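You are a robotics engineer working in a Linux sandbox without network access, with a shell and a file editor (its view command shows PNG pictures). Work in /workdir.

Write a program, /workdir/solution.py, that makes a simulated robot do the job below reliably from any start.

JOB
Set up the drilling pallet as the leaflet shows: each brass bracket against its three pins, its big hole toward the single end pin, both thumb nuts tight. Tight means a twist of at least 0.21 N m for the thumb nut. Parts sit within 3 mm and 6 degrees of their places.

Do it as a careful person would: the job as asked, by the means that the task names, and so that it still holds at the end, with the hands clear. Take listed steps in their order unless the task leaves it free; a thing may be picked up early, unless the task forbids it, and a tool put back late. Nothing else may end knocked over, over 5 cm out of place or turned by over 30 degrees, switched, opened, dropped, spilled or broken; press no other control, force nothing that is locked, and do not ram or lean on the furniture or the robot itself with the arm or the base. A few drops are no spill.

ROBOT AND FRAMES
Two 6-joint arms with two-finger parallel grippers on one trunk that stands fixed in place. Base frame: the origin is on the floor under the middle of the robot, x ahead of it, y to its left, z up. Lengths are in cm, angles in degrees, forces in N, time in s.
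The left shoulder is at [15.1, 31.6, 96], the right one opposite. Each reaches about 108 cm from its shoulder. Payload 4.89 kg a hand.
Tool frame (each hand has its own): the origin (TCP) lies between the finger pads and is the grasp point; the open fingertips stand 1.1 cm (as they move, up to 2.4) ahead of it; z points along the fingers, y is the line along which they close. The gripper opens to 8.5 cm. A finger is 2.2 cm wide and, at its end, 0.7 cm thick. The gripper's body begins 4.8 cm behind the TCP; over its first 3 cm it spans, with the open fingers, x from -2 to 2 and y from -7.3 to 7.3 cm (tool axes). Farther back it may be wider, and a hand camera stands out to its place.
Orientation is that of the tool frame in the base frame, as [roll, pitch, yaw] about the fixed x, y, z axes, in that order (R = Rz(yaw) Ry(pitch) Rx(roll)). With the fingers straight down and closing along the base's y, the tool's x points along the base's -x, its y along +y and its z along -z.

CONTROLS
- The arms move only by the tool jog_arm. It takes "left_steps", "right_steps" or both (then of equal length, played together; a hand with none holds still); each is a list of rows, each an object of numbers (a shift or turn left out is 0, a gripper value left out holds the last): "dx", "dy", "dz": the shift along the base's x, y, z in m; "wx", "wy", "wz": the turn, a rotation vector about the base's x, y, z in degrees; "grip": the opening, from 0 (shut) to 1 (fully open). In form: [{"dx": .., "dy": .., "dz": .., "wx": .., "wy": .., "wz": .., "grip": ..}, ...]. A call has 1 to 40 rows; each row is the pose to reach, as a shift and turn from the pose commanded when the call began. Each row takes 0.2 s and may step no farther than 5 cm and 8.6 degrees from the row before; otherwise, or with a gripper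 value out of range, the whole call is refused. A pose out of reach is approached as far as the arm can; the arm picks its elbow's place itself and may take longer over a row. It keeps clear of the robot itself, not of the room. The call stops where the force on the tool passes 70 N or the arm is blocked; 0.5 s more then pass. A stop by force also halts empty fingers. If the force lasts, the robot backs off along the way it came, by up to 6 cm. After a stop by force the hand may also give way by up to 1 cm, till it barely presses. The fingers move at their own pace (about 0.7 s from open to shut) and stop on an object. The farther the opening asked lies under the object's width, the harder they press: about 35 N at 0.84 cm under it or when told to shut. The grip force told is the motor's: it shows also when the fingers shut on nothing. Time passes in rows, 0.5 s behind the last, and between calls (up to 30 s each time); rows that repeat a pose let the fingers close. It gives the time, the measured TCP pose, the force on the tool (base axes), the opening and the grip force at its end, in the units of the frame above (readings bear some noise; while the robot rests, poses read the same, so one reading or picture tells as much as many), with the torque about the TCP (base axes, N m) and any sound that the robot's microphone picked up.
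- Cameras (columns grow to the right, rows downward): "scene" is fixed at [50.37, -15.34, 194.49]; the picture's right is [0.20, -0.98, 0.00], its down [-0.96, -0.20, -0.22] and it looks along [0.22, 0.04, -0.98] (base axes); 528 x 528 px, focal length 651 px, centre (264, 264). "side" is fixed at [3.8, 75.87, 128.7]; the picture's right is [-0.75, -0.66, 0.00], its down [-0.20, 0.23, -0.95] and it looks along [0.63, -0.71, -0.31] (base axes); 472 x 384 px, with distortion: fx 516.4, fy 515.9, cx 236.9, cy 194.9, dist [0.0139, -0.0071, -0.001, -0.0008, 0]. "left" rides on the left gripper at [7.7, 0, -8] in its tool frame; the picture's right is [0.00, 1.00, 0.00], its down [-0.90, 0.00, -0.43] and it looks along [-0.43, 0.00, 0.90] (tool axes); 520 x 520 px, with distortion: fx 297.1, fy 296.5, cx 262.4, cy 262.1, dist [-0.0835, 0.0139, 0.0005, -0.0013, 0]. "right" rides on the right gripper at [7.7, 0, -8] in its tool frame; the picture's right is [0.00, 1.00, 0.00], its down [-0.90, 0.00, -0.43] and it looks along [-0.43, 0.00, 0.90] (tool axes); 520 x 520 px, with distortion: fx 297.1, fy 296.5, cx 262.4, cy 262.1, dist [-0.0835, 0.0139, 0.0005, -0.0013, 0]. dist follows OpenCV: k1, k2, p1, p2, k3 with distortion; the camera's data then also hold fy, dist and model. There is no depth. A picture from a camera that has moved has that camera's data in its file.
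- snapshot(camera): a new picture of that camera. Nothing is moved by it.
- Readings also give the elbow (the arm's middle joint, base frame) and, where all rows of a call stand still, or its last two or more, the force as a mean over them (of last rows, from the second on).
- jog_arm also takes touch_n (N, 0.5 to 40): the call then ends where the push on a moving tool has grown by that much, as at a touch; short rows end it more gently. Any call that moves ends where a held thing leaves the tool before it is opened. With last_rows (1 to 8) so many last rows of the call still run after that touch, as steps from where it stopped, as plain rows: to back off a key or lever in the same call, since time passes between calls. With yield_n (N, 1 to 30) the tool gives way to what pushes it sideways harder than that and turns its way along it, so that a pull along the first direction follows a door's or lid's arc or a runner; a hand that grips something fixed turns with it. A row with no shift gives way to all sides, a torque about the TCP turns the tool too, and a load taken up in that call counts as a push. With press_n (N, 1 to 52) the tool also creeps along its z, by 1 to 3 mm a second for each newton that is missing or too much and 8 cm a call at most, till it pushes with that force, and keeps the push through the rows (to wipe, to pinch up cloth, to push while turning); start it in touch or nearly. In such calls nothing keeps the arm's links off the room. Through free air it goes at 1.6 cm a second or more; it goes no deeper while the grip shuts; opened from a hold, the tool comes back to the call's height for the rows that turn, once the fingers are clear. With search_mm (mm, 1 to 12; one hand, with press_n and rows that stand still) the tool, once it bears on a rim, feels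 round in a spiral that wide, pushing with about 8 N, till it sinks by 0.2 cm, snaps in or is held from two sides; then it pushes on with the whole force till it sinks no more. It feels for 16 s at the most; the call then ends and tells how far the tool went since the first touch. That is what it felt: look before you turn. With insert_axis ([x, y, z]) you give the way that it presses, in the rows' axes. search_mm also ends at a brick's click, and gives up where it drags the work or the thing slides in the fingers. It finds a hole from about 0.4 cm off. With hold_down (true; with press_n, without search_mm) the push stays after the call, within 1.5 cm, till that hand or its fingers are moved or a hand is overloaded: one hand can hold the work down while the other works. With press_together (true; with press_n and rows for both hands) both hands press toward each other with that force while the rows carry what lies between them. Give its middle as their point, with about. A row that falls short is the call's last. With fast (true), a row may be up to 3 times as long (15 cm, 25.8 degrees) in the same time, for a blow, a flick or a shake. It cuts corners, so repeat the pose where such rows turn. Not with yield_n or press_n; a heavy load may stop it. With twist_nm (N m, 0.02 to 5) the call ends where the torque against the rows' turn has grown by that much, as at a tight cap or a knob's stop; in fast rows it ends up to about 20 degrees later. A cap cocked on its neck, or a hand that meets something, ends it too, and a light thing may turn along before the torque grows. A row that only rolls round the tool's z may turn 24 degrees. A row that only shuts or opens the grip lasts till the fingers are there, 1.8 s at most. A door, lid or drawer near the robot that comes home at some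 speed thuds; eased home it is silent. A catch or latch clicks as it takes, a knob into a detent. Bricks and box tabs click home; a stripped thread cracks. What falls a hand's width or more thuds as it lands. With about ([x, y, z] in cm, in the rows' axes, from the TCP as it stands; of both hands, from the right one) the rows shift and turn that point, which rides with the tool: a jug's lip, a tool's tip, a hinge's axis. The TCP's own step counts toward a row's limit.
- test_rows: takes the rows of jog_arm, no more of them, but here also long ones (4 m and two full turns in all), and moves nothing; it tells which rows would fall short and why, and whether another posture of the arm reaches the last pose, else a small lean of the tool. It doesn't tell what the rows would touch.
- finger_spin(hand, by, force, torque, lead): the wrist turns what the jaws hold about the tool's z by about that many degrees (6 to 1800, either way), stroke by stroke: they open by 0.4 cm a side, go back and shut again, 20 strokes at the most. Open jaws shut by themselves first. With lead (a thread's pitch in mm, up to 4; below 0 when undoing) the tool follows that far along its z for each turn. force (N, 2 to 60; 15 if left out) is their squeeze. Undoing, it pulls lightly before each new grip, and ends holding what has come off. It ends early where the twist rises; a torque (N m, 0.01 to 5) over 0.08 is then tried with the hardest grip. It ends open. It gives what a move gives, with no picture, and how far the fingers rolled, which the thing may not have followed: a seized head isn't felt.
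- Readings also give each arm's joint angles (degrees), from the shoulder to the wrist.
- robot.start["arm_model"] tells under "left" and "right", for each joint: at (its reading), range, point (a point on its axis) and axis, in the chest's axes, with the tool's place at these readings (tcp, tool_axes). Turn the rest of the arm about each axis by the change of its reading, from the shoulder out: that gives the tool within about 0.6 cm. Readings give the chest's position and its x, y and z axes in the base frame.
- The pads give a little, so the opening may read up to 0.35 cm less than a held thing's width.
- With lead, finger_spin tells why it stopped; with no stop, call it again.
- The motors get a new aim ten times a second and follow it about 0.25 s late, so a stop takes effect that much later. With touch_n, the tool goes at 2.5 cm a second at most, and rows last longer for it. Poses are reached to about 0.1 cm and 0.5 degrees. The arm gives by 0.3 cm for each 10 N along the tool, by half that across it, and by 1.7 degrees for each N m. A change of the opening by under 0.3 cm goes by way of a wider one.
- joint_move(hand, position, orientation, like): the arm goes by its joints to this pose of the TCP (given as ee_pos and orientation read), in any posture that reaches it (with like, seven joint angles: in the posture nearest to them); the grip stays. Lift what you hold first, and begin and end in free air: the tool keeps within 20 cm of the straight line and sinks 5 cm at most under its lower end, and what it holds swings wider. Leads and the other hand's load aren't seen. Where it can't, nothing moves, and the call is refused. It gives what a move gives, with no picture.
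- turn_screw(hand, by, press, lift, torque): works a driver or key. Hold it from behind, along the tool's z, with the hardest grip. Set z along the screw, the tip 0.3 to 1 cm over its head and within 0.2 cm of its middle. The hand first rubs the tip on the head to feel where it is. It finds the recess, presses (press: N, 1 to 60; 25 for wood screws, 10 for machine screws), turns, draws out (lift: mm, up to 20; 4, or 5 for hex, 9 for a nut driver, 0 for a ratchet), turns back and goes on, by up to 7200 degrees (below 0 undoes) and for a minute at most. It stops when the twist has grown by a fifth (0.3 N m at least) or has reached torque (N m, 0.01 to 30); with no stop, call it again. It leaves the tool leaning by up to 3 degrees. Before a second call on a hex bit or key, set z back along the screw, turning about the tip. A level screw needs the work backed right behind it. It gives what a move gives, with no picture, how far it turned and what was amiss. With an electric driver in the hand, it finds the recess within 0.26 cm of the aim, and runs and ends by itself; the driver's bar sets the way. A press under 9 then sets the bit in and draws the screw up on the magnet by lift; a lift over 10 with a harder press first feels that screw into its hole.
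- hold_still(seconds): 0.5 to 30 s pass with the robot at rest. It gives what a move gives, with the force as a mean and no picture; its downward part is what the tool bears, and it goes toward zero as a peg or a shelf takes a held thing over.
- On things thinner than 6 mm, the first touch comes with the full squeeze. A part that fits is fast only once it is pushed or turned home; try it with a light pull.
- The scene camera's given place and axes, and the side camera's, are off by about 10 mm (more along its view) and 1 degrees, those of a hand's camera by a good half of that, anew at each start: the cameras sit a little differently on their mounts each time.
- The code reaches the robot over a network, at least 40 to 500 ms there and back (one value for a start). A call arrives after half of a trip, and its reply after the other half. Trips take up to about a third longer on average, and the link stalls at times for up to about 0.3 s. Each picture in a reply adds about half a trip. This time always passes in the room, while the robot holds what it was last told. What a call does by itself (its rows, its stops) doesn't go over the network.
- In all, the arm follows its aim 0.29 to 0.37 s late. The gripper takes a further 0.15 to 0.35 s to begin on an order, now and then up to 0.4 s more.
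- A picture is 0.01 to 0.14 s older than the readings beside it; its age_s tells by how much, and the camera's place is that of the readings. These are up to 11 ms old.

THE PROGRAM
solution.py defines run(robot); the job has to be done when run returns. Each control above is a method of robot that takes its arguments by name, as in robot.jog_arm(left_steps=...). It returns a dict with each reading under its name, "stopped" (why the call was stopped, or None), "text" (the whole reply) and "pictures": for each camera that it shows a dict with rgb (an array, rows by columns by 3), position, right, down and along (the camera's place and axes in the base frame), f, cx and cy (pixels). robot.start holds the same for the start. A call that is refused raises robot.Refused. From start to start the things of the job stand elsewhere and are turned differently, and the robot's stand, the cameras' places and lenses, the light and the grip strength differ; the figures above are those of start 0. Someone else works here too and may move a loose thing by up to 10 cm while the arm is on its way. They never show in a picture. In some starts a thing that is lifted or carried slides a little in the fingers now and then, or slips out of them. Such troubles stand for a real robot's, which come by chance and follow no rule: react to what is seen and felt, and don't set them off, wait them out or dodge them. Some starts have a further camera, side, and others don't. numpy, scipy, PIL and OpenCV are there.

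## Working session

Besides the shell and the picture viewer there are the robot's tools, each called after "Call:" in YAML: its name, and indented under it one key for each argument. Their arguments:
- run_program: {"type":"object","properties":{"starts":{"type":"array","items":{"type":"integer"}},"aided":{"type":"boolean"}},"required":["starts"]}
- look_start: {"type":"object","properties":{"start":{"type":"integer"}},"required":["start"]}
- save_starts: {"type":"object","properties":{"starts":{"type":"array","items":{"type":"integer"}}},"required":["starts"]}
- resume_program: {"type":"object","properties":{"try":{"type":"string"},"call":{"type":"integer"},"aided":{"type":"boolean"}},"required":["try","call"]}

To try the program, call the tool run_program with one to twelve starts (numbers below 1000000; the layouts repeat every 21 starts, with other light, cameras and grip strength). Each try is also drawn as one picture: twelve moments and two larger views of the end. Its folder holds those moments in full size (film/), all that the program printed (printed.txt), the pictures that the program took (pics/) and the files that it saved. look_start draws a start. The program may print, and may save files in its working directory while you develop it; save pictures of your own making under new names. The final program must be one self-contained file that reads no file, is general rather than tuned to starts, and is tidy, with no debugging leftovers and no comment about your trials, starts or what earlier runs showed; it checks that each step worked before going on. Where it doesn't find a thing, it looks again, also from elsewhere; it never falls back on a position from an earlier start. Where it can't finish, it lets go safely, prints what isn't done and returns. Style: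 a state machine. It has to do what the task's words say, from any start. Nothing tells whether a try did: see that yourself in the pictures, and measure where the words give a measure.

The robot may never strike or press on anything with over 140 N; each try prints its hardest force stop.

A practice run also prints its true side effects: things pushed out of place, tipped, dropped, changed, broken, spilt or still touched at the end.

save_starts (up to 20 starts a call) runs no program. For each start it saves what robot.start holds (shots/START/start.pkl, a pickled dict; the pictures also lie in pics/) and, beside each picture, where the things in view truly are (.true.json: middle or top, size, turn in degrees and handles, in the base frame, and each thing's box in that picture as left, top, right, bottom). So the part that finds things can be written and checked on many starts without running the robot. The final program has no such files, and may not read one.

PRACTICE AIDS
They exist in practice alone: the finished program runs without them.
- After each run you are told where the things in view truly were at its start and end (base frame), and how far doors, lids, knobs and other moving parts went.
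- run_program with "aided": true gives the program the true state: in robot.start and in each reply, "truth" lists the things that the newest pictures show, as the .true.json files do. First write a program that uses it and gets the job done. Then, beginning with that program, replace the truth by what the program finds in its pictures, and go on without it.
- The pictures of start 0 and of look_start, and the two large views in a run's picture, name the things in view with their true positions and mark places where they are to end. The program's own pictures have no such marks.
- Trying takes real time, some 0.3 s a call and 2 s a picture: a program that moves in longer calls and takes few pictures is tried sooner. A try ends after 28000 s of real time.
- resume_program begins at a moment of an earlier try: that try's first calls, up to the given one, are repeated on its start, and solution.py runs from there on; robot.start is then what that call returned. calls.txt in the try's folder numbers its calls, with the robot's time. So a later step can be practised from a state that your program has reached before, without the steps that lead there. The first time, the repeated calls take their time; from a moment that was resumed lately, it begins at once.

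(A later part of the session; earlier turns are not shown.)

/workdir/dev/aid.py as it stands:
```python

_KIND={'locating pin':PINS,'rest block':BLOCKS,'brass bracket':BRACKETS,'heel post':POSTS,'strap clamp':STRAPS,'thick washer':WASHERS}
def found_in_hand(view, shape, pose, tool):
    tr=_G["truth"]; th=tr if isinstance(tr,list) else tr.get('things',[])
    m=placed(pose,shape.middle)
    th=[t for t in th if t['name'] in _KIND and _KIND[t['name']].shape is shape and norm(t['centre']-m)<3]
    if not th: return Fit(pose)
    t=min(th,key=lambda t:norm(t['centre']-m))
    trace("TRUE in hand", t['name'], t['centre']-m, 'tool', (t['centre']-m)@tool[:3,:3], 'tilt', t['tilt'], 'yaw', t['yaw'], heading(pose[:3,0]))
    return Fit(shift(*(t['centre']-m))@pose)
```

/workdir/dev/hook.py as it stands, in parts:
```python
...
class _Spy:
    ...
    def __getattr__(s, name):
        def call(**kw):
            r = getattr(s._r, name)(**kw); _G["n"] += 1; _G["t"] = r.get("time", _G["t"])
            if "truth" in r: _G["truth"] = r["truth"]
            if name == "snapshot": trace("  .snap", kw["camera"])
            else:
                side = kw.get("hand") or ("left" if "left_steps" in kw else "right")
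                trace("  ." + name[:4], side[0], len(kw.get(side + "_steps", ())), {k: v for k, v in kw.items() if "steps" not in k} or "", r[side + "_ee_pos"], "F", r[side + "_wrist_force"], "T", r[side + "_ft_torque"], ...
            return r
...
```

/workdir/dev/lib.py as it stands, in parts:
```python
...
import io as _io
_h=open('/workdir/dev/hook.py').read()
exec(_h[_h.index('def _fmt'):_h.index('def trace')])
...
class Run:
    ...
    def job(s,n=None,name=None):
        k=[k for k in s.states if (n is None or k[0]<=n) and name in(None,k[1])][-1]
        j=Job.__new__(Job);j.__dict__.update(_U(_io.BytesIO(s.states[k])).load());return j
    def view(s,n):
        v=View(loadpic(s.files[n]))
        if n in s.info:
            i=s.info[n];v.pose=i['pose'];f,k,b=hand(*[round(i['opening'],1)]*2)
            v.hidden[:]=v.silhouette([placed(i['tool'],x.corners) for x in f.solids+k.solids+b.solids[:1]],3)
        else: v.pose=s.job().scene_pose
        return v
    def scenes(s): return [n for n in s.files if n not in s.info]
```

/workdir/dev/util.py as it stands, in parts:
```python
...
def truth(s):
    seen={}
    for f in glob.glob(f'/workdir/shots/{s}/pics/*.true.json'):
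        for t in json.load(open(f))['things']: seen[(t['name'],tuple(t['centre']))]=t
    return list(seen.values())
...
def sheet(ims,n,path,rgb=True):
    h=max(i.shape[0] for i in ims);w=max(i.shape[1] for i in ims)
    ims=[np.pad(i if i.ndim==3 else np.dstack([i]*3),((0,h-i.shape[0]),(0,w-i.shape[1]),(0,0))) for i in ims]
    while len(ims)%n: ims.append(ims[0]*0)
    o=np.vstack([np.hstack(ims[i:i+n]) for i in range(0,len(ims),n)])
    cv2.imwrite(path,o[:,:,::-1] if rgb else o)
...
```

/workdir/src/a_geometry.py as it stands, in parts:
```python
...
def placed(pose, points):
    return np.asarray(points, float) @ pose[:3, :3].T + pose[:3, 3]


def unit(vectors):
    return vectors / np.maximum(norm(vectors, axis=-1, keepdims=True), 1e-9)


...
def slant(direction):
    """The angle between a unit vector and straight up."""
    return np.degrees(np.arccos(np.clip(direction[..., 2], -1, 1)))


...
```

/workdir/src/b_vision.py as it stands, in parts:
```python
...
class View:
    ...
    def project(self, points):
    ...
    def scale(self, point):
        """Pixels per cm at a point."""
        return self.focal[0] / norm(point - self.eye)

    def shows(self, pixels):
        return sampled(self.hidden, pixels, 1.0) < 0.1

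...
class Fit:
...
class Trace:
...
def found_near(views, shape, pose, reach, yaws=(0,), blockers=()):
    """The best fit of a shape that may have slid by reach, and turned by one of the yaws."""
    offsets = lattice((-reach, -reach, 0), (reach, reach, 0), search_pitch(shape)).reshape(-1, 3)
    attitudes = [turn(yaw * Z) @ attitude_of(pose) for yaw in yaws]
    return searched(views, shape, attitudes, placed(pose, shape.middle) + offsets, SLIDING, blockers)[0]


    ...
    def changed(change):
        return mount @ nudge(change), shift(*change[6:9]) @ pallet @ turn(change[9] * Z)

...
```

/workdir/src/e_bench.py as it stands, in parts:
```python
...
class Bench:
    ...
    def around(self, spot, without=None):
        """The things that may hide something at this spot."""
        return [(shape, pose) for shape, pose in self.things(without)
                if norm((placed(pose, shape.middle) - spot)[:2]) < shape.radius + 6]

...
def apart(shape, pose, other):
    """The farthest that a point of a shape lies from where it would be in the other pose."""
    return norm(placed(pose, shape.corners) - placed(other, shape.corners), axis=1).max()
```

```bash
cd /workdir; cat > dev/lg <<'EOF'
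#!/bin/bash
# lg RUN START [from call [to call]]
f=$(ls -d /workdir/runs/$(printf %03d $1)_start$2 /workdir/runs/$(printf %03d $1)_start$2_* 2>/dev/null)/log.txt
if [ -z "$3" ]; then grep -v -e '  \.' -e '==' -e socket $f | sed 's/ tool (.*t\([0-9.]*\)) (.*t\([0-9.]*\))/ lean \1 \2/' | cut -c1-210; else awk -v a=$3 -v b=${4:-9999} '$1+0>=a && $1+0<=b' $f | grep -v -e == -e socket | sed "s/stopped in row/ST/; s/(.* hand)//; s/the force on the tool changed.*/touch/; s/; the commanded pose is now.*//; s/'//g" | cut -c1-${5:-260}; fi
EOF
dev/lg 13 3 | grep -v -e ' in hand <' -e ' over ' -e 'aim' | awk '$1>20' | sed 's/TRUE in hand//; s/locating //; s/ h0.00//' | cut -c1-150
```

```text
 26 69s  pin [-0.05  0.04 -0.  ] tool [ 0.05 -0.03  0.  ] tilt 0 yaw -180.00 -74.70
 33 80s in [ 0.   -0.04  0.01]
 36 83s left <(86.70,-28.30,74.82 y-75.0 t0.0) e0.65 c1.00 v0.73 S0.65> 0.02
 36 83s CARRY pin right 0.86 True 1.20 (79.16,9.99,74.42 y12.2 t0.0) (82.29,-28.32,74.82 y75.0 t0.0) lean 180.0 180.0
 42 100s  pin [ 0.01  0.03 -0.02] tool [-0.03  0.    0.02] tilt 0 yaw -30.00 75.10
 44 104s in [0.07 0.03 1.26]
 45 107s SEARCHED [ 0.04 -0.    0.01]
 48 111s left <(82.30,-28.27,74.82 y75.0 t0.0) e0.63 c1.00 v0.72 S0.63> 0.05
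 48 111s CARRY pin right 1.26 True 1.20 (82.86,10.79,74.42 y12.2 t0.0) (80.56,-26.49,74.82 y-15.0 t0.0) lean 175.0 175.0
 55 128s  pin [0.06 0.01 0.01] tool [-0.05  0.02 -0.  ] tilt 0 yaw -120.00 -15.01
 62 139s in [-0.   -0.    1.17]
 63 147s SEARCHED [-0.   -0.01 -0.06]
 66 151s left <(80.55,-26.49,74.82 y-15.0 t0.0) e0.66 c1.00 v0.72 S0.66> 0.02
 66 151s CARRY pin right 0.67 True 1.20 (74.60,13.05,74.42 y12.2 t0.0) (88.41,-6.49,74.82 y-0.0 t0.0) lean 180.0 180.0
 73 166s  pin [-0.12 -0.02 -0.05] tool [ 0.12 -0.02  0.05] tilt 0 yaw -105.00 0.00
 77 173s in [ 0.06 -0.   -0.02]
 80 177s left <(88.40,-6.49,74.82 y0.0 t0.0) e0.77 c1.00 v0.73 S0.77> 0.02
 80 177s CARRY pin right 1.22 True 1.20 (78.32,13.85,74.42 y12.2 t0.0) (86.69,-4.67,74.82 y-75.0 t0.0) lean 175.0 175.0
 86 192s  pin [-0.01  0.08 -0.11] tool [0.09 0.01 0.1 ] tilt 0 yaw -180.00 -74.98
 91 200s in [0.05 0.01 1.22]
 92 208s SEARCHED [ 0.04 -0.05 -0.  ]
 95 212s left <(86.75,-4.74,74.82 y-75.0 t0.0) e0.67 c1.00 v0.72 S0.67> 0.09
 95 212s CARRY pin left 0.74 True 1.20 (82.03,14.66,74.42 y12.2 t0.0) (82.29,-4.67,74.82 y-75.0 t0.0) lean 180.0 180.0
106 246s calibrated left [8 5 6 7 6] 0.12 (84.50,-16.51,76.20 y90.0 t0.0)
112 260s  pin [-0.01  0.08 -0.  ] tool [0.08 0.01 0.  ] tilt 1 yaw -135.00 -75.10
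118 270s in [ 0.03 -0.08  0.  ]
121 274s left <(82.22,-4.50,74.82 y-75.0 t0.0) e0.37 c1.00 v0.72 S0.37> 0.19
121 274s CARRY rest block right 4.28 True 2.20 (88.26,-38.24,74.02 y50.3 t0.0) (84.49,-26.49,76.22 y-0.0 t0.0) lean 150.0 150.0
127 293s !! TROUBLE the right arm was stopped on its way
134 303s spot [ 88.38 -38.24  75.02] 0 None <(0.00,0.00,0.00 y0.0 t0.0) e0.00 c0.00 v0.00 S0.00>
136 307s spot [ 88.38 -38.24  75.02] 1 rest block <(88.41,-38.19,74.02 y50.1 t0.0) e0.88 h0.70 c0.73 v1.00 S0.83>
136 307s CARRY rest block right 4.28 True 2.20 (88.41,-38.19,74.02 y50.1 t0.0) (84.49,-26.49,76.22 y-0.0 t0.0) lean 150.0 150.0
142 319s  rest block [ 0.04  0.07 -0.08] tool [0.   0.07 0.09] tilt 0 yaw 90.00 0.10
149 333s in [ 0.04 -0.02  0.18]
152 336s left <(84.46,-26.53,76.22 y-0.4 t0.0) e0.77 h0.71 c0.99 v0.90 S0.77> 0.06
152 336s CARRY rest block left 12.76 False 2.20 (96.46,-4.49,74.02 y115.0 t0.0) (70.49,-4.49,74.02 y-30.0 t0.0) lean 155.0 155.0
159 357s  rest block [-0.02 -0.    0.01] tool [ 0.01 -0.01 -0.02] tilt 0 yaw 60.00 -30.14
161 360s in [ 0.05 -0.06  0.02]
164 364s left <(70.57,-4.56,74.02 y-29.7 t0.0) e0.86 h0.66 c0.85 v1.00 S0.86> 0.12
164 364s CARRY rest block left 4.20 True 2.20 (70.57,-4.56,74.02 y-29.7 t0.0) (84.49,-6.49,76.22 y-0.0 t0.0) lean 150.0 150.0
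170 375s  rest block [ 0.01 -0.   -0.01] tool [-0.   -0.    0.02] tilt 0 yaw 90.00 0.05
173 383s in [0.06 0.06 0.06]
176 387s left <(84.55,-6.42,76.22 y0.1 t0.0) e0.76 h0.74 c0.93 v1.00 S0.76> 0.10
176 387s CARRY bracket right 0.44 True 0.80 (67.38,-30.63,74.02 y70.1 t0.0) (84.49,-26.49,77.42 y180.0 t0.0) lean 180.0 180.0
184 411s  brass bracket [ 0.06 -0.02 -0.03] tool [-0.06 -0.02  0.03] tilt 1 yaw 90.00 -180.00
188 419s in [ 0.1  -0.05  0.02]
189 421s pushed [-0.06  0.12  0.01]
190 423s pushed [0.12 0.12 0.03]
193 426s left <(84.38,-26.60,77.42 y179.7 t0.0) e0.87 c0.91 v0.79 S0.87> 0.16
193 426s CARRY bracket right 0.24 True 0.80 (68.90,-13.78,74.02 y4.2 t0.0) (84.49,-6.49,77.42 y-0.0 t0.0) lean 180.0 180.0
200 440s  brass bracket [-0.  0. -0.] tool [0. 0. 0.] tilt 0 yaw -90.00 0.00
203 446s in [-0.02  0.01  0.01]
204 448s pushed [ 0.03  0.11 -0.  ]
205 450s pushed [0.13 0.12 0.01]
208 454s left <(84.59,-6.39,77.42 y0.2 t0.0) e0.79 c0.91 v0.83 S0.79> 0.16
208 454s CARRY heel post right 1.39 True 2.00 (98.98,-15.81,74.02 y-0.0 t0.0) (84.49,-20.29,75.02 y-60.0 t0.0) lean 165.0 165.0
215 470s  heel post [-0.06  0.21 -0.  ] tool [ 0.21  0.06 -0.05] tilt 1 yaw 25.00 -60.00
217 476s in [-0.07  0.03  1.23]
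218 481s SEARCHED [ 0.09 -0.18 -0.06]
221 484s left <(84.53,-20.41,75.02 y-60.1 t0.0) e0.64 c0.98 v0.93 S0.64> 0.13
221 484s CARRY heel post right 1.20 True 2.00 (89.85,4.17,74.02 y0.1 t0.0) (84.49,-12.69,75.02 y60.0 t0.0) lean 165.0 165.0
227 499s  heel post [-0.06 -0.07 -0.03] tool [0.1  0.02 0.01] tilt 1 yaw -145.00 59.93
229 504s in [0.09 0.11 0.98]
230 523s SEARCHED [ 0.04  0.11 -0.09]
233 527s left <(84.52,-12.64,75.02 y60.0 t0.0) e0.74 c0.97 v0.91 S0.74> 0.06
233 527s CARRY strap clamp right 0.70 True 2.20 (96.48,-32.83,74.02 y-77.8 t0.0) (84.49,-23.19,80.42 y-90.0 t0.0) lean 180.0 180.0
233 527s    cpu 6.45
239 548s  strap clamp [-0.07  0.   -0.  ] tool [ 0.   -0.07  0.  ] tilt 1 yaw 90.00 -89.90
246 560s in [ 0.02 -0.04  0.  ]
249 563s left <(84.54,-23.26,80.42 y-89.8 t0.0) e0.86 h0.67 c0.87 v0.95 S0.86> 0.09
249 563s CARRY strap clamp right 0.86 True 2.20 (98.07,-24.87,74.02 y-168.1 t0.0) (84.49,-9.79,80.42 y90.0 t0.0) lean 170.0 170.0
255 578s  strap clamp [-0.04  0.03 -0.01] tool [ 0.03 -0.04  0.01] tilt 1 yaw -90.00 89.82
257 583s in [-0.    0.04  0.05]
260 587s left <(84.49,-9.78,80.42 y90.0 t0.0) e0.83 h0.64 c0.83 v0.96 S0.83> 0.01
260 587s CARRY washer right 2.79 True 2.30 (91.15,12.51,76.62 y12.2 t0.0) (84.49,-23.29,81.62 y-0.0 t0.0) lean 155.0 155.0
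266 602s  thick washer [-0.04  0.08  0.01] tool [ 0.03  0.08 -0.03] tilt 4 yaw -109.00 0.06
269 608s in [-0.   -0.01  0.35]
272 611s left <(84.53,-23.28,81.62 y-0.0 t0.0) e0.65 h0.45 c0.66 v0.91 S0.58> 0.05
272 611s CARRY washer left 1.09 True 2.30 (90.30,16.45,76.62 y12.2 t0.0) (84.49,-9.69,81.62 y-30.0 t0.0) lean 170.0 170.0
279 629s  thick washer [ 0.04 -0.01  0.05] tool [-0.05  0.02 -0.04] tilt 3 yaw -104.00 -29.95
281 634s in [-0.    0.02  0.34]
284 637s left <(84.54,-9.69,81.62 y-30.0 t0.0) e0.82 h1.00 c0.69 v0.90 S0.75> 0.06
284 637s CARRY thumb nut right 0.19 True 2.94 (90.78,-48.06,74.02 y-0.0 t0.0) (84.49,-23.29,82.02 y-0.0 t0.0) lean 180.0 180.0
291 657s !! TROUBLE the right arm was stopped on its way
298 667s spot [ 87.37 -33.87  75.02] 0 None <(0.00,0.00,0.00 y0.0 t0.0) e0.00 c0.00 v0.00 S0.00>
300 672s spot [ 87.37 -33.87  75.02] 1 thumb nut <(87.18,-33.52,74.02 y0.0 t0.0) e0.69 h0.96 c0.91 v1.00 S0.69>
300 672s CARRY thumb nut right 0.19 True 2.94 (83.17,-46.45,74.02 y0.0 t0.0) (84.49,-23.29,82.02 y-0.0 t0.0) lean 180.0 180.0
310 691s in [ 0.02 -0.01  0.69]
311 692s pressed 0.69
right_opening: 4.45
right_grasp_force: 0.0
right_joint angles: [3.7, 50.0, 0.0, 60.7, 111.5, 89.6, 3.5]
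right_elbow: [38.3, -39.21, 123.35]
chest position: [-0.02, -0.0, 96.0]
chest axes: [[1.0, 0.0, 0.0], [0.0, 1.0, 0.0], [0.0, 0.0, 1.0]]
fingers rolled: 900.0
strokes: 7
312 757s spun 0.44 {'stopped': None, 'time': 756.8, 'fingers rolled': 900.0, 'strokes': 7, 'truth': [{'name': 'pin', 'centre': [88.5, -6.5, 76.7], 'si
right_opening: 4.37
right_grasp_force: 0.0
right_joint angles: [3.7, 50.1, 0.0, 61.1, 112.0, 89.6, 3.5]
right_elbow: [38.5, -39.15, 123.35]
chest position: [-0.02, -0.0, 96.0]
chest axes: [[1.0, 0.0, 0.0], [0.0, 1.0, 0.0], [0.0, 0.0, 1.0]]
fingers rolled: 900.0
strokes: 7
313 823s spun 0.05 {'stopped': None, 'time': 823.2, 'fingers rolled': 900.0, 'strokes': 7, 'truth': [{'name': 'pin', 'centre': [88.5, -6.5, 76.7], 'si
right_joint angles: [3.7, 50.6, 0.0, 60.4, 111.3, 89.4, -45.3]
right_elbow: [38.76, -39.42, 123.13]
chest position: [-0.02, -0.0, 96.0]
chest axes: [[1.0, 0.0, 0.0], [0.0, 1.0, 0.0], [0.0, 0.0, 1.0]]
fingers rolled: 397.0
strokes: 6
stopped: the twist at the wrist rose to the torque asked for
314 874s spun -0.20 {'stopped': 'the twist at the wrist rose to the torque asked for', 'time': 873.7, 'fingers rolled': 397.0, 'strokes': 6, 'truth': 
321 884s left <(84.49,-23.33,82.02 y0.0 t0.0) e0.86 h1.00 c0.92 v1.00 S0.86> 0.04
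321 884s CARRY thumb nut right 0.36 True 2.94 (87.18,-33.52,74.02 y0.0 t0.0) (84.49,-9.69,82.02 y15.0 t0.0) lean 180.0 180.0
330 904s in [-0.01 -0.01  0.82]
331 906s pressed 0.82
right_opening: 4.52
right_grasp_force: 0.1
right_joint angles: [13.4, 57.7, 0.0, 45.2, 102.2, 90.4, -2.2]
right_elbow: [40.6, -32.97, 118.89]
chest position: [-0.02, -0.0, 96.0]
chest axes: [[1.0, 0.0, 0.0], [0.0, 1.0, 0.0], [0.0, 0.0, 1.0]]
fingers rolled: 900.0
strokes: 7
332 972s spun 0.48 {'stopped': None, 'time': 972.4, 'fingers rolled': 900.0, 'strokes': 7, 'truth': [{'name': 'pin', 'centre': [88.5, -6.5, 76.7], 'si
right_opening: 4.48
right_grasp_force: 0.0
right_joint angles: [13.6, 58.1, 0.0, 45.1, 102.4, 91.0, -1.9]
right_elbow: [40.73, -32.93, 118.37]
chest position: [-0.02, -0.0, 96.0]
chest axes: [[1.0, 0.0, 0.0], [0.0, 1.0, 0.0], [0.0, 0.0, 1.0]]
fingers rolled: 900.0
strokes: 7
333 1040s spun 0.13 {'stopped': None, 'time': 1040.1, 'fingers rolled': 900.0, 'strokes': 7, 'truth': [{'name': 'pin', 'centre': [88.5, -6.5, 76.7], '
right_joint angles: [13.5, 58.2, 0.0, 45.0, 102.3, 90.7, -27.9]
right_elbow: [40.72, -32.89, 118.3]
chest position: [-0.02, -0.0, 96.0]
chest axes: [[1.0, 0.0, 0.0], [0.0, 1.0, 0.0], [0.0, 0.0, 1.0]]
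fingers rolled: 402.0
strokes: 6
stopped: the twist at the wrist rose to the torque asked for
334 1092s spun 0.04 {'stopped': 'the twist at the wrist rose to the torque asked for', 'time': 1091.9, 'fingers rolled': 402.0, 'strokes': 6, 'truth':
341 1102s left <(84.51,-9.71,82.02 y15.0 t0.0) e0.85 h1.00 c0.92 v1.00 S0.85> 0.02
```

View /workdir/runs/013_start3/film.png

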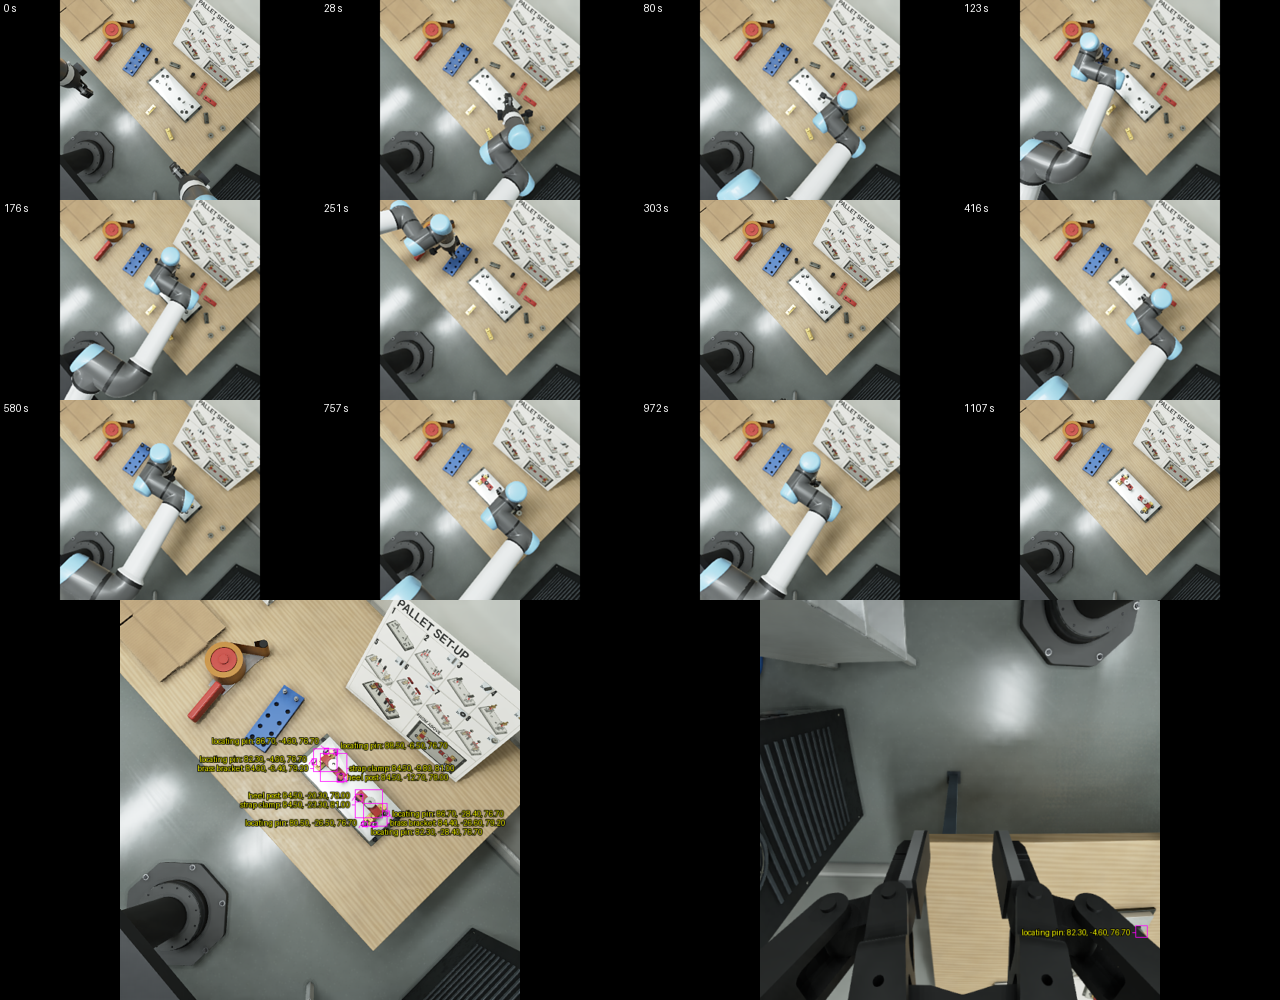

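```bash
cd /workdir && python3 - <<'EOF'
import sys; sys.path.insert(0,'dev')
from ed import *
sub('dev/hook.py',''', r["text"][:r["text"].find("time:")] + r["text"][-300:] if name != "jog_arm" else "")''',''', {k: v for k, v in r.items() if not k.startswith(("left", "right", "chest", "text", "truth", "time", "stopped", "pictures"))} or "")''')
EOF
dev/lg 13 3 124 128 150; dev/lg 13 3 288 291 150; dev/lg 13 3 310 319 130 | grep -v spun; dev/lg 13 3 334 339 130| grep -v spun; echo; dev/lg 13 1 | grep -B2 TROUBLE | cut -c1-170; echo;  dev/lg 13 0 | grep -B2 TROUBLE | head -8| cut -c1-170;  dev/lg 13 13 | grep -B4 TROUBLE | head -12| cut -c1-170
```

```text
124 285s   .snap right
124 285s aim <(88.35,-38.23,74.02 y50.6 t0.0) e0.88 h0.72 c0.89 v1.00 S0.88> 0.11
125 289s   .jog_ r 13 {touch_n: 6} [87.84 -38.97 76.75] F [-0.40 -1.00 -0.40] T [0.02 -0.02 -0.05] o 2.95  
126 291s   .jog_ r 1  [87.84 -38.97 76.77] F [-0.30 0.30 0.50] T [0.00 -0.01 0.02] o 2.21  
127 293s   .jog_ r 10  [85.53 -31.80 82.36] F [1.80 -1.60 -1.80] T [0.19 -0.02 0.10] o 0.00 ST 8 : the held thing left the tool
127 293s !! TROUBLE the right arm was stopped on its way
128 293s   .snap right
288 650s   .jog_ r 13 {touch_n: 6} [91.15 -48.03 76.84] F [-0.10 -0.30 0.00] T [0.00 -0.04 0.03] o 3.74  
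289 652s   .jog_ r 2  [90.87 -48.03 77.06] F [0.10 0.20 -0.60] T [0.01 -0.01 0.00] o 3.74  
290 654s   .jog_ r 1  [90.86 -48.03 77.05] F [-0.10 0.50 0.60] T [0.01 0.00 0.02] o 2.96  
291 657s   .jog_ r 13  [84.51 -23.56 86.99] F [1.10 -0.90 0.70] T [0.00 0.02 -0.06] o 0.01 ST 13 : the held thing left the tool
291 657s !! TROUBLE the right arm was stopped on its way
310 691s   .jog_ r 6 {touch_n: 6} [84.50 -23.30 85.72] F [0.30 0.20 -0.30] T [-0.03 0.00 -0.02] o 2.90 ST 3 : touch
310 691s in [ 0.02 -0.01  0.69]
311 692s   .jog_ r 3 {press_n: 5} [84.50 -23.30 85.72] F [-0.80 0.00 5.60] T [-0.03 0.07 -0.05] o 2.90  
311 692s pressed 0.69
312 757s   .fing r 0 {hand: right, by: 900, torque: 0.4, lead: 1.25} [84.52 -23.32 85.47] F [0.30 -0.20 0.00] T [-0.02 0.00 -0.02]
313 823s   .fing r 0 {hand: right, by: 900, torque: 0.4, lead: 1.25} [84.48 -23.33 85.08] F [-0.20 0.60 -0.20] T [-0.02 0.00 0.00]
314 874s   .fing r 0 {hand: right, by: 900, torque: 0.4, lead: 1.25} [84.53 -23.31 84.83] F [0.30 0.20 -0.90] T [0.00 0.00 -0.01] 
315 876s   .jog_ r 1  [84.53 -23.31 84.83] F [1.50 -1.30 0.00] T [0.15 0.09 -0.01] o 2.90  
316 878s   .jog_ r 4  [84.54 -23.30 84.83] F [2.00 -1.30 -0.10] T [0.11 0.05 0.28] o 2.90  
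317 879s   .jog_ r 4  [84.49 -23.35 84.82] F [-0.60 1.70 0.10] T [0.16 0.04 0.23] o 2.97  
318 881s   .jog_ r 4  [84.48 -23.36 84.82] F [0.00 -0.50 0.40] T [-0.19 -0.05 0.22] o 2.97  
319 883s   .jog_ r 1  [84.48 -23.36 84.81] F [-0.40 -0.90 0.30] T [0.00 0.00 -0.01] o 3.36  
334 1092s   .fing r 0 {hand: right, by: 900, torque: 0.4, lead: 1.25} [84.53 -9.66 85.13] F [0.40 -0.30 -0.80] T [-0.02 -0.01 0.02
335 1094s   .jog_ r 1  [84.53 -9.66 85.13] F [-0.90 -0.20 0.90] T [-0.18 -0.15 0.01] o 2.98  
336 1095s   .jog_ r 4  [84.53 -9.66 85.13] F [0.90 0.40 -0.20] T [-0.02 -0.03 0.19] o 2.98  
337 1097s   .jog_ r 4  [84.53 -9.66 85.13] F [1.80 0.50 0.30] T [0.03 -0.01 0.17] o 2.98  
338 1099s   .jog_ r 4  [84.52 -9.66 85.13] F [-0.20 0.20 0.20] T [-0.06 -0.01 0.13] o 2.97  
339 1100s   .jog_ r 1  [84.52 -9.66 85.13] F [-0.60 -0.20 -0.20] T [0.00 -0.01 0.02] o 3.39  

 46 99s CARRY locating pin right 0.80 True 1.20 (79.73,3.93,74.42 y18.1 t0.0) (80.55,-26.54,74.82 y-15.1 t0.0) lean 180.0 180.0
 48 104s aim <(79.81,3.92,74.42 y18.0 t0.0) e0.76 h0.00 c0.58 v0.77 S0.63> 0.09
 49 108s !! TROUBLE the fingers met something beside the locating pin
 56 117s CARRY locating pin right 0.80 True 1.20 (79.81,3.92,74.42 y18.0 t0.0) (80.55,-26.54,74.82 y-15.1 t0.0) lean 180.0 180.0
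 58 123s aim <(79.79,3.87,74.42 y18.0 t0.0) e0.81 h0.00 c0.58 v0.78 S0.68> 0.05
 59 126s !! TROUBLE the fingers met something beside the locating pin
--
152 304s CARRY rest block left 9.42 False 2.20 (88.96,16.39,74.02 y-2.1 t0.0) (69.49,-7.54,74.02 y-30.0 t0.0) lean 175.0 175.0
155 314s aim <(89.03,16.36,74.02 y-2.4 t0.0) e0.89 h0.83 c0.90 v1.00 S0.89> 0.09
156 318s !! TROUBLE the fingers met something beside the rest block
163 327s CARRY rest block left 9.86 False 2.20 (89.03,16.36,74.02 y-2.4 t0.0) (69.49,-7.54,74.02 y-30.0 t0.0) lean 175.0 175.0
165 334s aim <(89.02,16.36,74.02 y-2.4 t0.0) e0.88 h0.76 c0.90 v1.00 S0.88> 0.01
166 337s !! TROUBLE the fingers met something beside the rest block
--
330 663s CARRY thumb nut right 0.25 True 2.94 (89.92,-35.75,74.02 y-0.0 t0.0) (84.48,-23.34,82.02 y-0.1 t0.0) lean 180.0 180.0
333 672s aim <(89.98,-35.79,74.02 y-60.0 t0.0) e0.83 h0.93 c0.85 v1.00 S0.83> 0.08
336 679s !! TROUBLE the fingers missed the thumb nut

 21 52s CARRY locating pin right 2.17 True 1.20 (86.29,12.43,74.43 y3.8 t0.0) (91.70,-23.35,74.83 y90.0 t0.0) lean 165.0 165.0
 23 56s aim <(86.36,12.41,74.43 y33.8 t0.0) e0.75 h0.00 c0.68 v0.72 S0.68> 0.07
 26 67s !! TROUBLE the right arm was stopped on its way
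--
110 234s CARRY rest block right 4.30 True 2.20 (73.70,-39.20,74.03 y53.8 t0.0) (89.50,-21.53,76.23 y-0.0 t0.0) lean 150.0 150.0
113 244s aim <(73.69,-39.18,74.03 y53.5 t0.0) e0.92 h0.77 c0.89 v1.00 S0.92> 0.04
117 252s !! TROUBLE the right arm was stopped on its way
--
 17 48s spot [70.74 22.59 75.01] 0 None <(0.00,0.00,0.00 y0.0 t0.0) e0.00 h0.00 c0.00 v0.00 S0.00>
 19 54s spot [70.74 22.59 75.01] 1 heel post <(70.35,22.23,74.01 y-0.0 t0.0) e0.84 h0.00 c0.80 v1.00 S0.84>
 19 54s CARRY locating pin right 1.50 True 1.20 (82.39,13.56,74.41 y-0.2 t0.0) (82.30,-23.33,74.81 y75.0 t0.0) lean 170.0 170.0
 21 60s aim <(82.46,13.59,74.41 y29.8 t0.0) e0.70 h0.00 c0.56 v0.72 S0.57> 0.08
 25 71s !! TROUBLE the right arm was stopped on its way
--
 96 250s in hand <(80.80,-21.51,77.40 y-14.9 t0.3) e0.00 h0.00 c0.00 v0.00 S0.00> 0.01
 98 254s over [-0.03 -0.03  1.68] [ 0.25 -0.17  0.05]
 99 256s in [0.04 0.02 1.37]
100 262s SEARCHED [-0.31  0.09  0.56]
100 262s !! TROUBLE the locating pin does not go in
--
```

```bash
cd /workdir && dev/lg 13 1 47 49 150 | grep jog; dev/lg 13 1 59 59 150| grep jog; dev/lg 13 1 154 156 150| grep jog; dev/lg 13 1 166 166 150| grep jog; dev/lg 13 1 334 336 150| grep jog; grep -h ' 49 ' runs/013_start1/log.txt | head -1 | cut -c100-400; echo; dev/lg 13 0 24 26 150| grep jog; dev/lg 13 0 114 117 150| grep jog; dev/lg 13 13 23 25 150| grep jog; dev/lg 13 13 99 100 250| grep jog; echo; for s in 0 1 13; do dev/lg 13 $s | grep TRUE | sed 's/.*in hand //; s/ tool.*tilt/ t/; s/ yaw.*//' | awk '{printf "%s; ", $0}'; echo; done; grep -A6 -e '\.fing' runs/013_start1/log.txt | grep -e '\.jog' | cut -c1-130;  grep -h spun runs/013_start1/log.txt | cut -c1-150; dev/lg 13 1 352 386 130 | grep 'jog_ . 4 '
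```

```text
 47 104s   .jog_ r 13  [79.28 3.96 83.41] F [-0.70 -0.20 0.40] T [0.01 0.02 0.02] o 1.96  
 49 108s   .jog_ r 12 {touch_n: 6} [79.87 3.64 79.09] F [0.10 -0.50 0.20] T [-0.01 0.01 0.00] o 1.96  
 59 126s   .jog_ r 12 {touch_n: 6} [79.69 3.84 78.98] F [0.00 0.30 -0.60] T [0.02 -0.01 -0.02] o 1.99  
154 314s   .jog_ l 17  [88.74 16.44 81.23] F [0.10 -0.40 0.90] T [-0.01 0.00 -0.02] o 3.00  
156 318s   .jog_ l 12 {touch_n: 6} [88.47 16.39 76.98] F [0.30 -0.50 -0.80] T [-0.03 0.00 0.02] o 2.96  
166 337s   .jog_ l 12 {touch_n: 6} [88.31 16.30 76.86] F [-0.10 -0.10 0.50] T [0.01 0.01 0.00] o 3.04  
334 676s   .jog_ r 13 {touch_n: 6} [89.71 -36.25 76.79] F [-0.40 -0.20 -0.30] T [0.01 0.01 -0.02] o 3.75  
335 677s   .jog_ r 2  [89.94 -35.78 77.02] F [0.10 0.70 -0.40] T [0.00 -0.02 0.03] o 3.75  
336 679s   .jog_ r 1  [89.94 -35.78 77.03] F [0.10 0.20 0.20] T [0.02 -0.01 0.02] o 0.00  
.96  

 24 60s   .jog_ r 12 {touch_n: 6} [85.79 12.02 78.95] F [-0.30 -0.50 0.70] T [0.02 0.02 0.00] o 2.00  
 25 62s   .jog_ r 1  [85.79 12.02 78.96] F [0.10 0.80 0.90] T [0.02 -0.01 -0.01] o 1.21  
 26 67s   .jog_ r 20  [91.75 -24.14 82.01] F [0.30 0.20 0.30] T [-0.01 -0.01 0.01] o 0.01 ST 20 : the held thing left the tool
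114 247s   .jog_ r 12 {touch_n: 6} [73.24 -39.79 76.81] F [1.30 -0.20 0.30] T [-0.02 -0.01 0.00] o 2.95  
115 248s   .jog_ r 2  [73.15 -39.96 76.81] F [0.40 -0.40 -1.20] T [-0.01 0.02 -0.02] o 2.95  
116 250s   .jog_ r 1  [73.15 -39.96 76.81] F [-0.10 -0.20 0.20] T [0.01 0.02 0.00] o 2.20  
117 252s   .jog_ r 12  [83.37 -27.97 83.06] F [-0.80 -0.10 -0.80] T [0.05 -0.07 0.04] o 0.01 ST 10 : the held thing left the tool
 23 66s   .jog_ r 2  [82.00 13.41 78.89] F [-1.40 0.60 -0.20] T [-0.02 0.01 -0.01] o 2.03  
 24 68s   .jog_ r 1  [82.00 13.40 78.89] F [-0.10 0.60 0.20] T [-0.01 0.01 0.00] o 1.19  
 25 71s   .jog_ r 20  [82.22 4.97 81.93] F [0.70 -0.50 0.90] T [0.01 0.01 0.02] o 0.01 ST 7 : the held thing left the tool
 99 256s   .jog_ r 8 {touch_n: 6} [79.99 -21.35 80.79] F [0.70 -0.30 1.90] T [-0.02 -0.02 -0.01] o 1.22 ST 4 : touch
100 262s   .jog_ r 3 {press_n: 8, search_mm: 4, insert_axis: [0, 0, -1]} [79.62 -21.35 79.98] F [0.10 -0.10 1.00] T [0.04 0.01 0.01] o 1.17 ST 3 : it sank and bears again, or is held from two sides

locating pin [-0.07  0.01 -0.07] t 1; locating pin [ 0.08  0.08 -0.09] t 1; locating pin [ 0.02 -0.02  0.01] t 1; locating pin [-0.02  0.05 -0.01] t 0; locating pin [-0.02 -0.03 -0.  ] t 0; rest block [-0.05 -0.04 -0.03] t 0; rest block [-0.09 -0.04 -0.01] t 0; brass bracket [-0.01  0.02 -0.07] t 0; brass bracket [0.   0.04 0.02] t 0; heel post [-0.03 -0.18 -1.5 ] t 0; heel post [ 0.04 -0.05 -0.1 ] t 1; strap clamp [-0.02 -0.03 -0.01] t 0; strap clamp [ 0.01 -0.01  0.03] t 0; 
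locating pin [-0.06  0.05  0.01] t 0; locating pin [-0.   -0.02 -0.02] t 1; locating pin [-0.03  0.04  0.05] t 0; locating pin [-0.05 -0.01 -0.  ] t 0; locating pin [ 0.03 -0.07 -0.07] t 1; locating pin [ 0.01 -0.02 -0.03] t 0; rest block [-0.09 -0.04 -0.04] t 0; rest block [ 0.02  0.06 -0.05] t 0; rest block [-0.03  0.01  0.03] t 0; brass bracket [-0.07  0.03 -0.04] t 0; brass bracket [-0.21  0.04 -0.03] t 0; brass bracket [-0.07  0.01 -0.08] t 0; heel post [-0.09  0.15 -0.04] t 0; heel post [-0.07 -0.17 -0.07] t 0; strap clamp [ 0.04 -0.05  0.03] t 0; strap clamp [-0.   -0.03 -0.08] t 1; thick washer [ 0.04  0.05 -0.02] t 1; thick washer [ 0.06 -0.07 -0.05] t 1; 
locating pin [-0.02 -0.02 -0.02] t 0; locating pin [ 0.01  0.06 -0.03] t 1; locating pin [ 0.21 -0.   -0.01] t 12; locating pin [-0.01  0.07 -0.03] t 0; locating pin [-0.06  0.03  0.04] t 1; locating pin [-0.74  0.23 -0.9 ] t 32; locating pin [-0.02  0.05 -0.11] t 180; locating pin [-0.07  0.04  0.02] t 180; 
356 773s spun 0.58 {'stopped': None, 'time': 772.9, 'fingers rolled': 900.0, 'strokes': 7, 'truth': [{'name': 'locating pin', 'centre': [88.5, -6.5, 7
357 838s spun 0.28 {'stopped': None, 'time': 838.0, 'fingers rolled': 900.0, 'strokes': 7, 'truth': [{'name': 'locating pin', 'centre': [88.5, -6.5, 7
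358 898s spun 0.11 {'stopped': None, 'time': 898.2, 'fingers rolled': 870.0, 'strokes': 6, 'truth': [{'name': 'locating pin', 'centre': [88.5, -6.5, 7
376 993s spun 0.39 {'stopped': None, 'time': 992.6, 'fingers rolled': 900.0, 'strokes': 7, 'truth': [{'name': 'locating pin', 'centre': [88.5, -6.5, 7
377 1057s spun 0.02 {'stopped': None, 'time': 1057.2, 'fingers rolled': 900.0, 'strokes': 7, 'truth': [{'name': 'locating pin', 'centre': [88.5, -6.5,
378 1125s spun -0.39 {'stopped': None, 'time': 1124.8, 'fingers rolled': 900.0, 'strokes': 7, 'truth': [{'name': 'locating pin', 'centre': [88.5, -6.5
352 706s   .jog_ r 4 {touch_n: 6} [84.58 -23.50 86.04] F [0.70 -0.10 0.10] T [-0.01 -0.02 0.04] o 2.94  
360 901s   .jog_ r 4  [84.51 -23.31 85.16] F [-0.20 -0.30 0.80] T [0.10 0.04 0.14] o 2.91  
361 902s   .jog_ r 4  [84.51 -23.31 85.16] F [-0.70 0.70 0.10] T [0.06 0.04 0.21] o 2.91  
362 904s   .jog_ r 4  [84.51 -23.31 85.15] F [0.20 -0.20 0.40] T [-0.08 -0.03 0.23] o 2.96  
364 907s   .jog_ r 4  [84.41 -23.27 89.92] F [0.20 -0.30 0.60] T [0.03 -0.02 -0.02] o 3.41  
380 1128s   .jog_ r 4  [84.42 -9.77 84.38] F [-1.50 -1.00 0.60] T [-0.02 0.00 0.04] o 2.96  
381 1130s   .jog_ r 4  [84.44 -9.76 84.38] F [2.20 -1.10 1.80] T [0.02 -0.03 0.03] o 2.96  
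382 1131s   .jog_ r 4  [84.44 -9.77 84.36] F [0.00 -1.10 3.10] T [-0.04 -0.04 0.00] o 2.95  
384 1135s   .jog_ r 4  [84.39 -9.79 89.21] F [-0.40 0.10 0.10] T [-0.01 -0.02 -0.02] o 3.31  
```

```bash
cd /workdir/dev && ./lg 13 1 336 346 170 | grep -e spot -e CARRY; cat > t.py <<'EOF'
from lib import *
ims=[]
for (r,s),P in (((13,0),(88.5,-18.8,76.8)),((13,13),(80,-21,76.8))):
    R=Run(r,s);P=np.array(P)
    ns=[n for n in R.info if n>(30 if s==0 else 150) and norm(R.info[n]['pose'][:3,3]-P)<35 and R.view(n).shows(R.view(n).project(P[None]))[0]]
    ns=ns[::max(1,len(ns)//5)][:5]+R.scenes()[-1:]
    print(ns)
    for n in ns:
        v=R.view(n);c=v.project(P);h=7*v.scale(P);z=165/h
        ims.append(cv2.warpAffine(v.rgb.astype(np.uint8),np.float32([[z,0,165-z*c[0]],[0,z,165-z*c[1]]]),(330,330),flags=cv2.INTER_CUBIC))
for R in (Run(13,1),Run(13,3)):
  for n in [k[0] for k in R.states if k[1]=='choose' and k[0] in R.info][-2:]:
    ims.append(cv2.resize(R.view(n).rgb.astype(np.uint8)[140:360,150:370],(330,330),interpolation=cv2.INTER_CUBIC))
sheet(ims,6,'/workdir/v/a.png')
EOF
python3 t.py
```

```text
343 687s spot [ 84.96 -35.37  75.02] 0 None <(0.00,0.00,0.00 y0.0 t0.0) e0.00 h0.00 c0.00 v0.00 S0.00>
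345 692s spot [ 84.96 -35.37  75.02] 1 thumb nut <(84.84,-35.44,74.02 y0.0 t0.0) e0.82 h0.91 c0.84 v1.00 S0.82>
345 692s CARRY thumb nut right 0.27 True 2.94 (84.84,-35.44,74.02 y0.0 t0.0) (84.48,-23.34,82.02 y-0.1 t0.0) tool (84.84,-35.44,77.00 y-120.0 t180.0) (84.48,-23.34,85.00 
[31, 74, 110, 149, 182, 192]
[171, 179, 211, 219, 254, 268]
```

View /workdir/v/a.png

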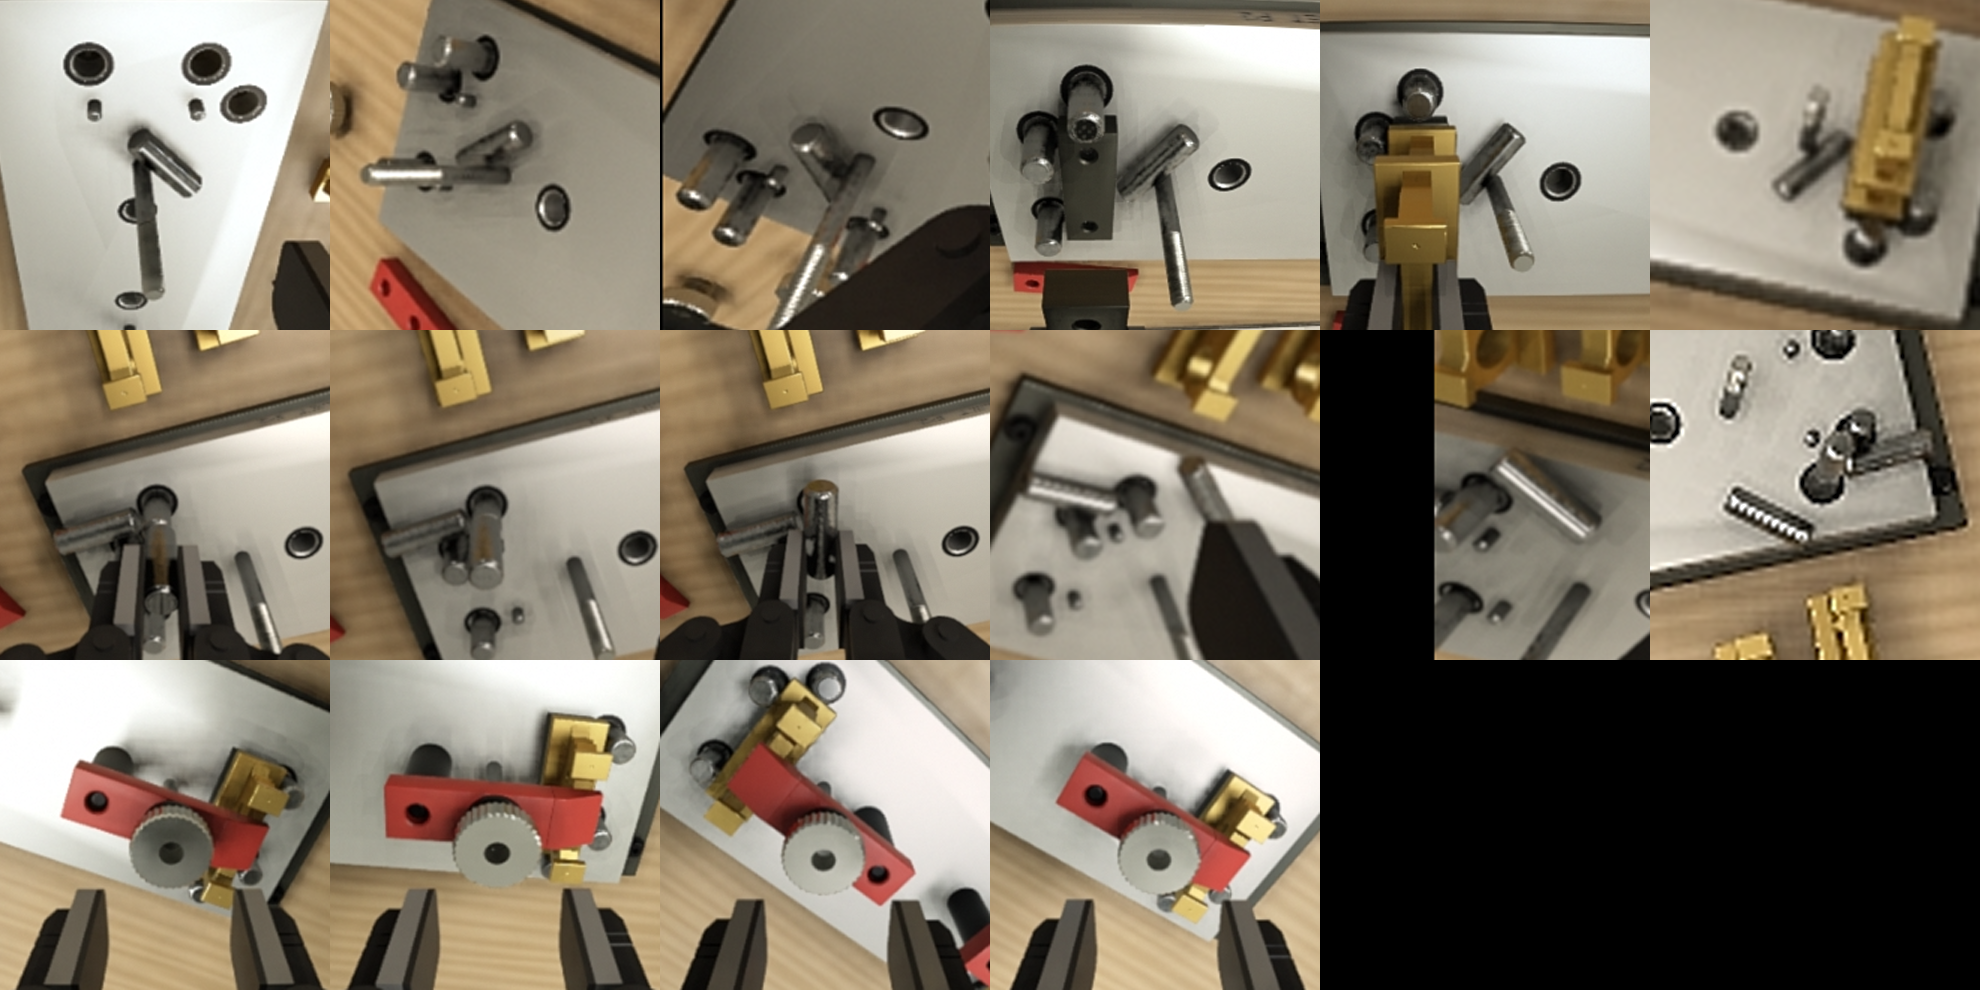

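```bash
cd /workdir/dev && python3 - <<'EOF'
from lib import *
print({t['name']:t['size'] for t in truth(0)} if 'size' in truth(0)[0] else truth(0)[0])
EOF
cat > t_seat.py <<'EOF'
from lib import *
cv2.setNumThreads(1)
from collections import defaultdict
D=defaultdict(list)
for a in sys.argv[1:]:
    R=Run(*map(int,a.split(':')))
    for n,name in R.states:
        if name!='choose' or n not in R.info or R.info[n]['opening']<0.5: continue
        j=R.job(n,name);b=j.bench;v=R.view(n)
        nxt=[s.kind for s in b.seats if not s.filled][:3]
        for s in b.seats:
            p=b.pallet@s.place;m=placed(p,s.kind.shape.middle)
            if not(s.filled or s.kind in nxt) or norm(v.eye-m)>32 or not 15<slant(unit(v.eye-m))<58: continue
            f=found_near([v],s.kind.shape,p,0.15,blockers=b.around(m,without=s)) if v.shows(v.project(m[None]))[0] else Fit(p)
            if f.seen>0.55: D[s.kind.name,s.filled].append((f.edges,f.score,apart(s.kind.shape,p,f.pose)))
for k in sorted(D):
    E=np.array(D[k]);print(k,len(E),'S',np.percentile(E[:,1],[0,5,50,95,100]).round(2),'off',np.percentile(E[:,2],[5,50,95,100]).round(2))
EOF
python3 t_seat.py 13:1 13:3 12:3
```

```text
{'locating pin': [1.2, 1.2, 3.8], 'heel post': [2.0, 2.0, 6.3], 'rest block': [2.2, 6.0, 1.2], 'brass bracket': [2.4, 6.6, 3.6], 'strap clamp': [8.2, 2.2, 1.2], 'thick washer': [2.3, 2.3, 0.4]}
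('bracket', False) 5 S [0.03 0.05 0.13 0.16 0.17] off [0.29 0.49 0.65 0.66]
('bracket', True) 17 S [0.49 0.51 0.65 0.85 0.87] off [0.13 0.16 0.2  0.23]
('heel post', False) 12 S [0.07 0.07 0.1  0.15 0.15] off [0.09 0.13 0.15 0.15]
('heel post', True) 7 S [0.63 0.63 0.71 0.77 0.77] off [0.04 0.08 0.14 0.14]
('locating pin', False) 42 S [0.13 0.14 0.27 0.33 0.38] off [0.08 0.19 0.49 0.53]
('locating pin', True) 70 S [0.41 0.52 0.72 0.87 0.9 ] off [0.02 0.06 0.18 0.3 ]
('rest block', False) 3 S [0.11 0.11 0.16 0.2  0.2 ] off [0.36 0.42 0.67 0.7 ]
('rest block', True) 4 S [0.76 0.76 0.78 0.81 0.81] off [0.05 0.06 0.1  0.1 ]
('strap clamp', False) 4 S [0.02 0.02 0.06 0.07 0.07] off [0.36 0.49 0.56 0.56]
('strap clamp', True) 20 S [0.62 0.62 0.77 0.89 0.89] off [0.05 0.11 0.21 0.24]
('thumb nut', False) 10 S [0.11 0.12 0.18 0.26 0.27] off [0.17 0.33 0.53 0.54]
('thumb nut', True) 5 S [0.73 0.74 0.84 0.89 0.89] off [0.01 0.04 0.05 0.05]
('washer', False) 6 S [0.09 0.1  0.15 0.15 0.16] off [0.14 0.19 0.27 0.27]
('washer', True) 8 S [0.49 0.52 0.65 0.82 0.83] off [0.02 0.06 0.09 0.09]
```

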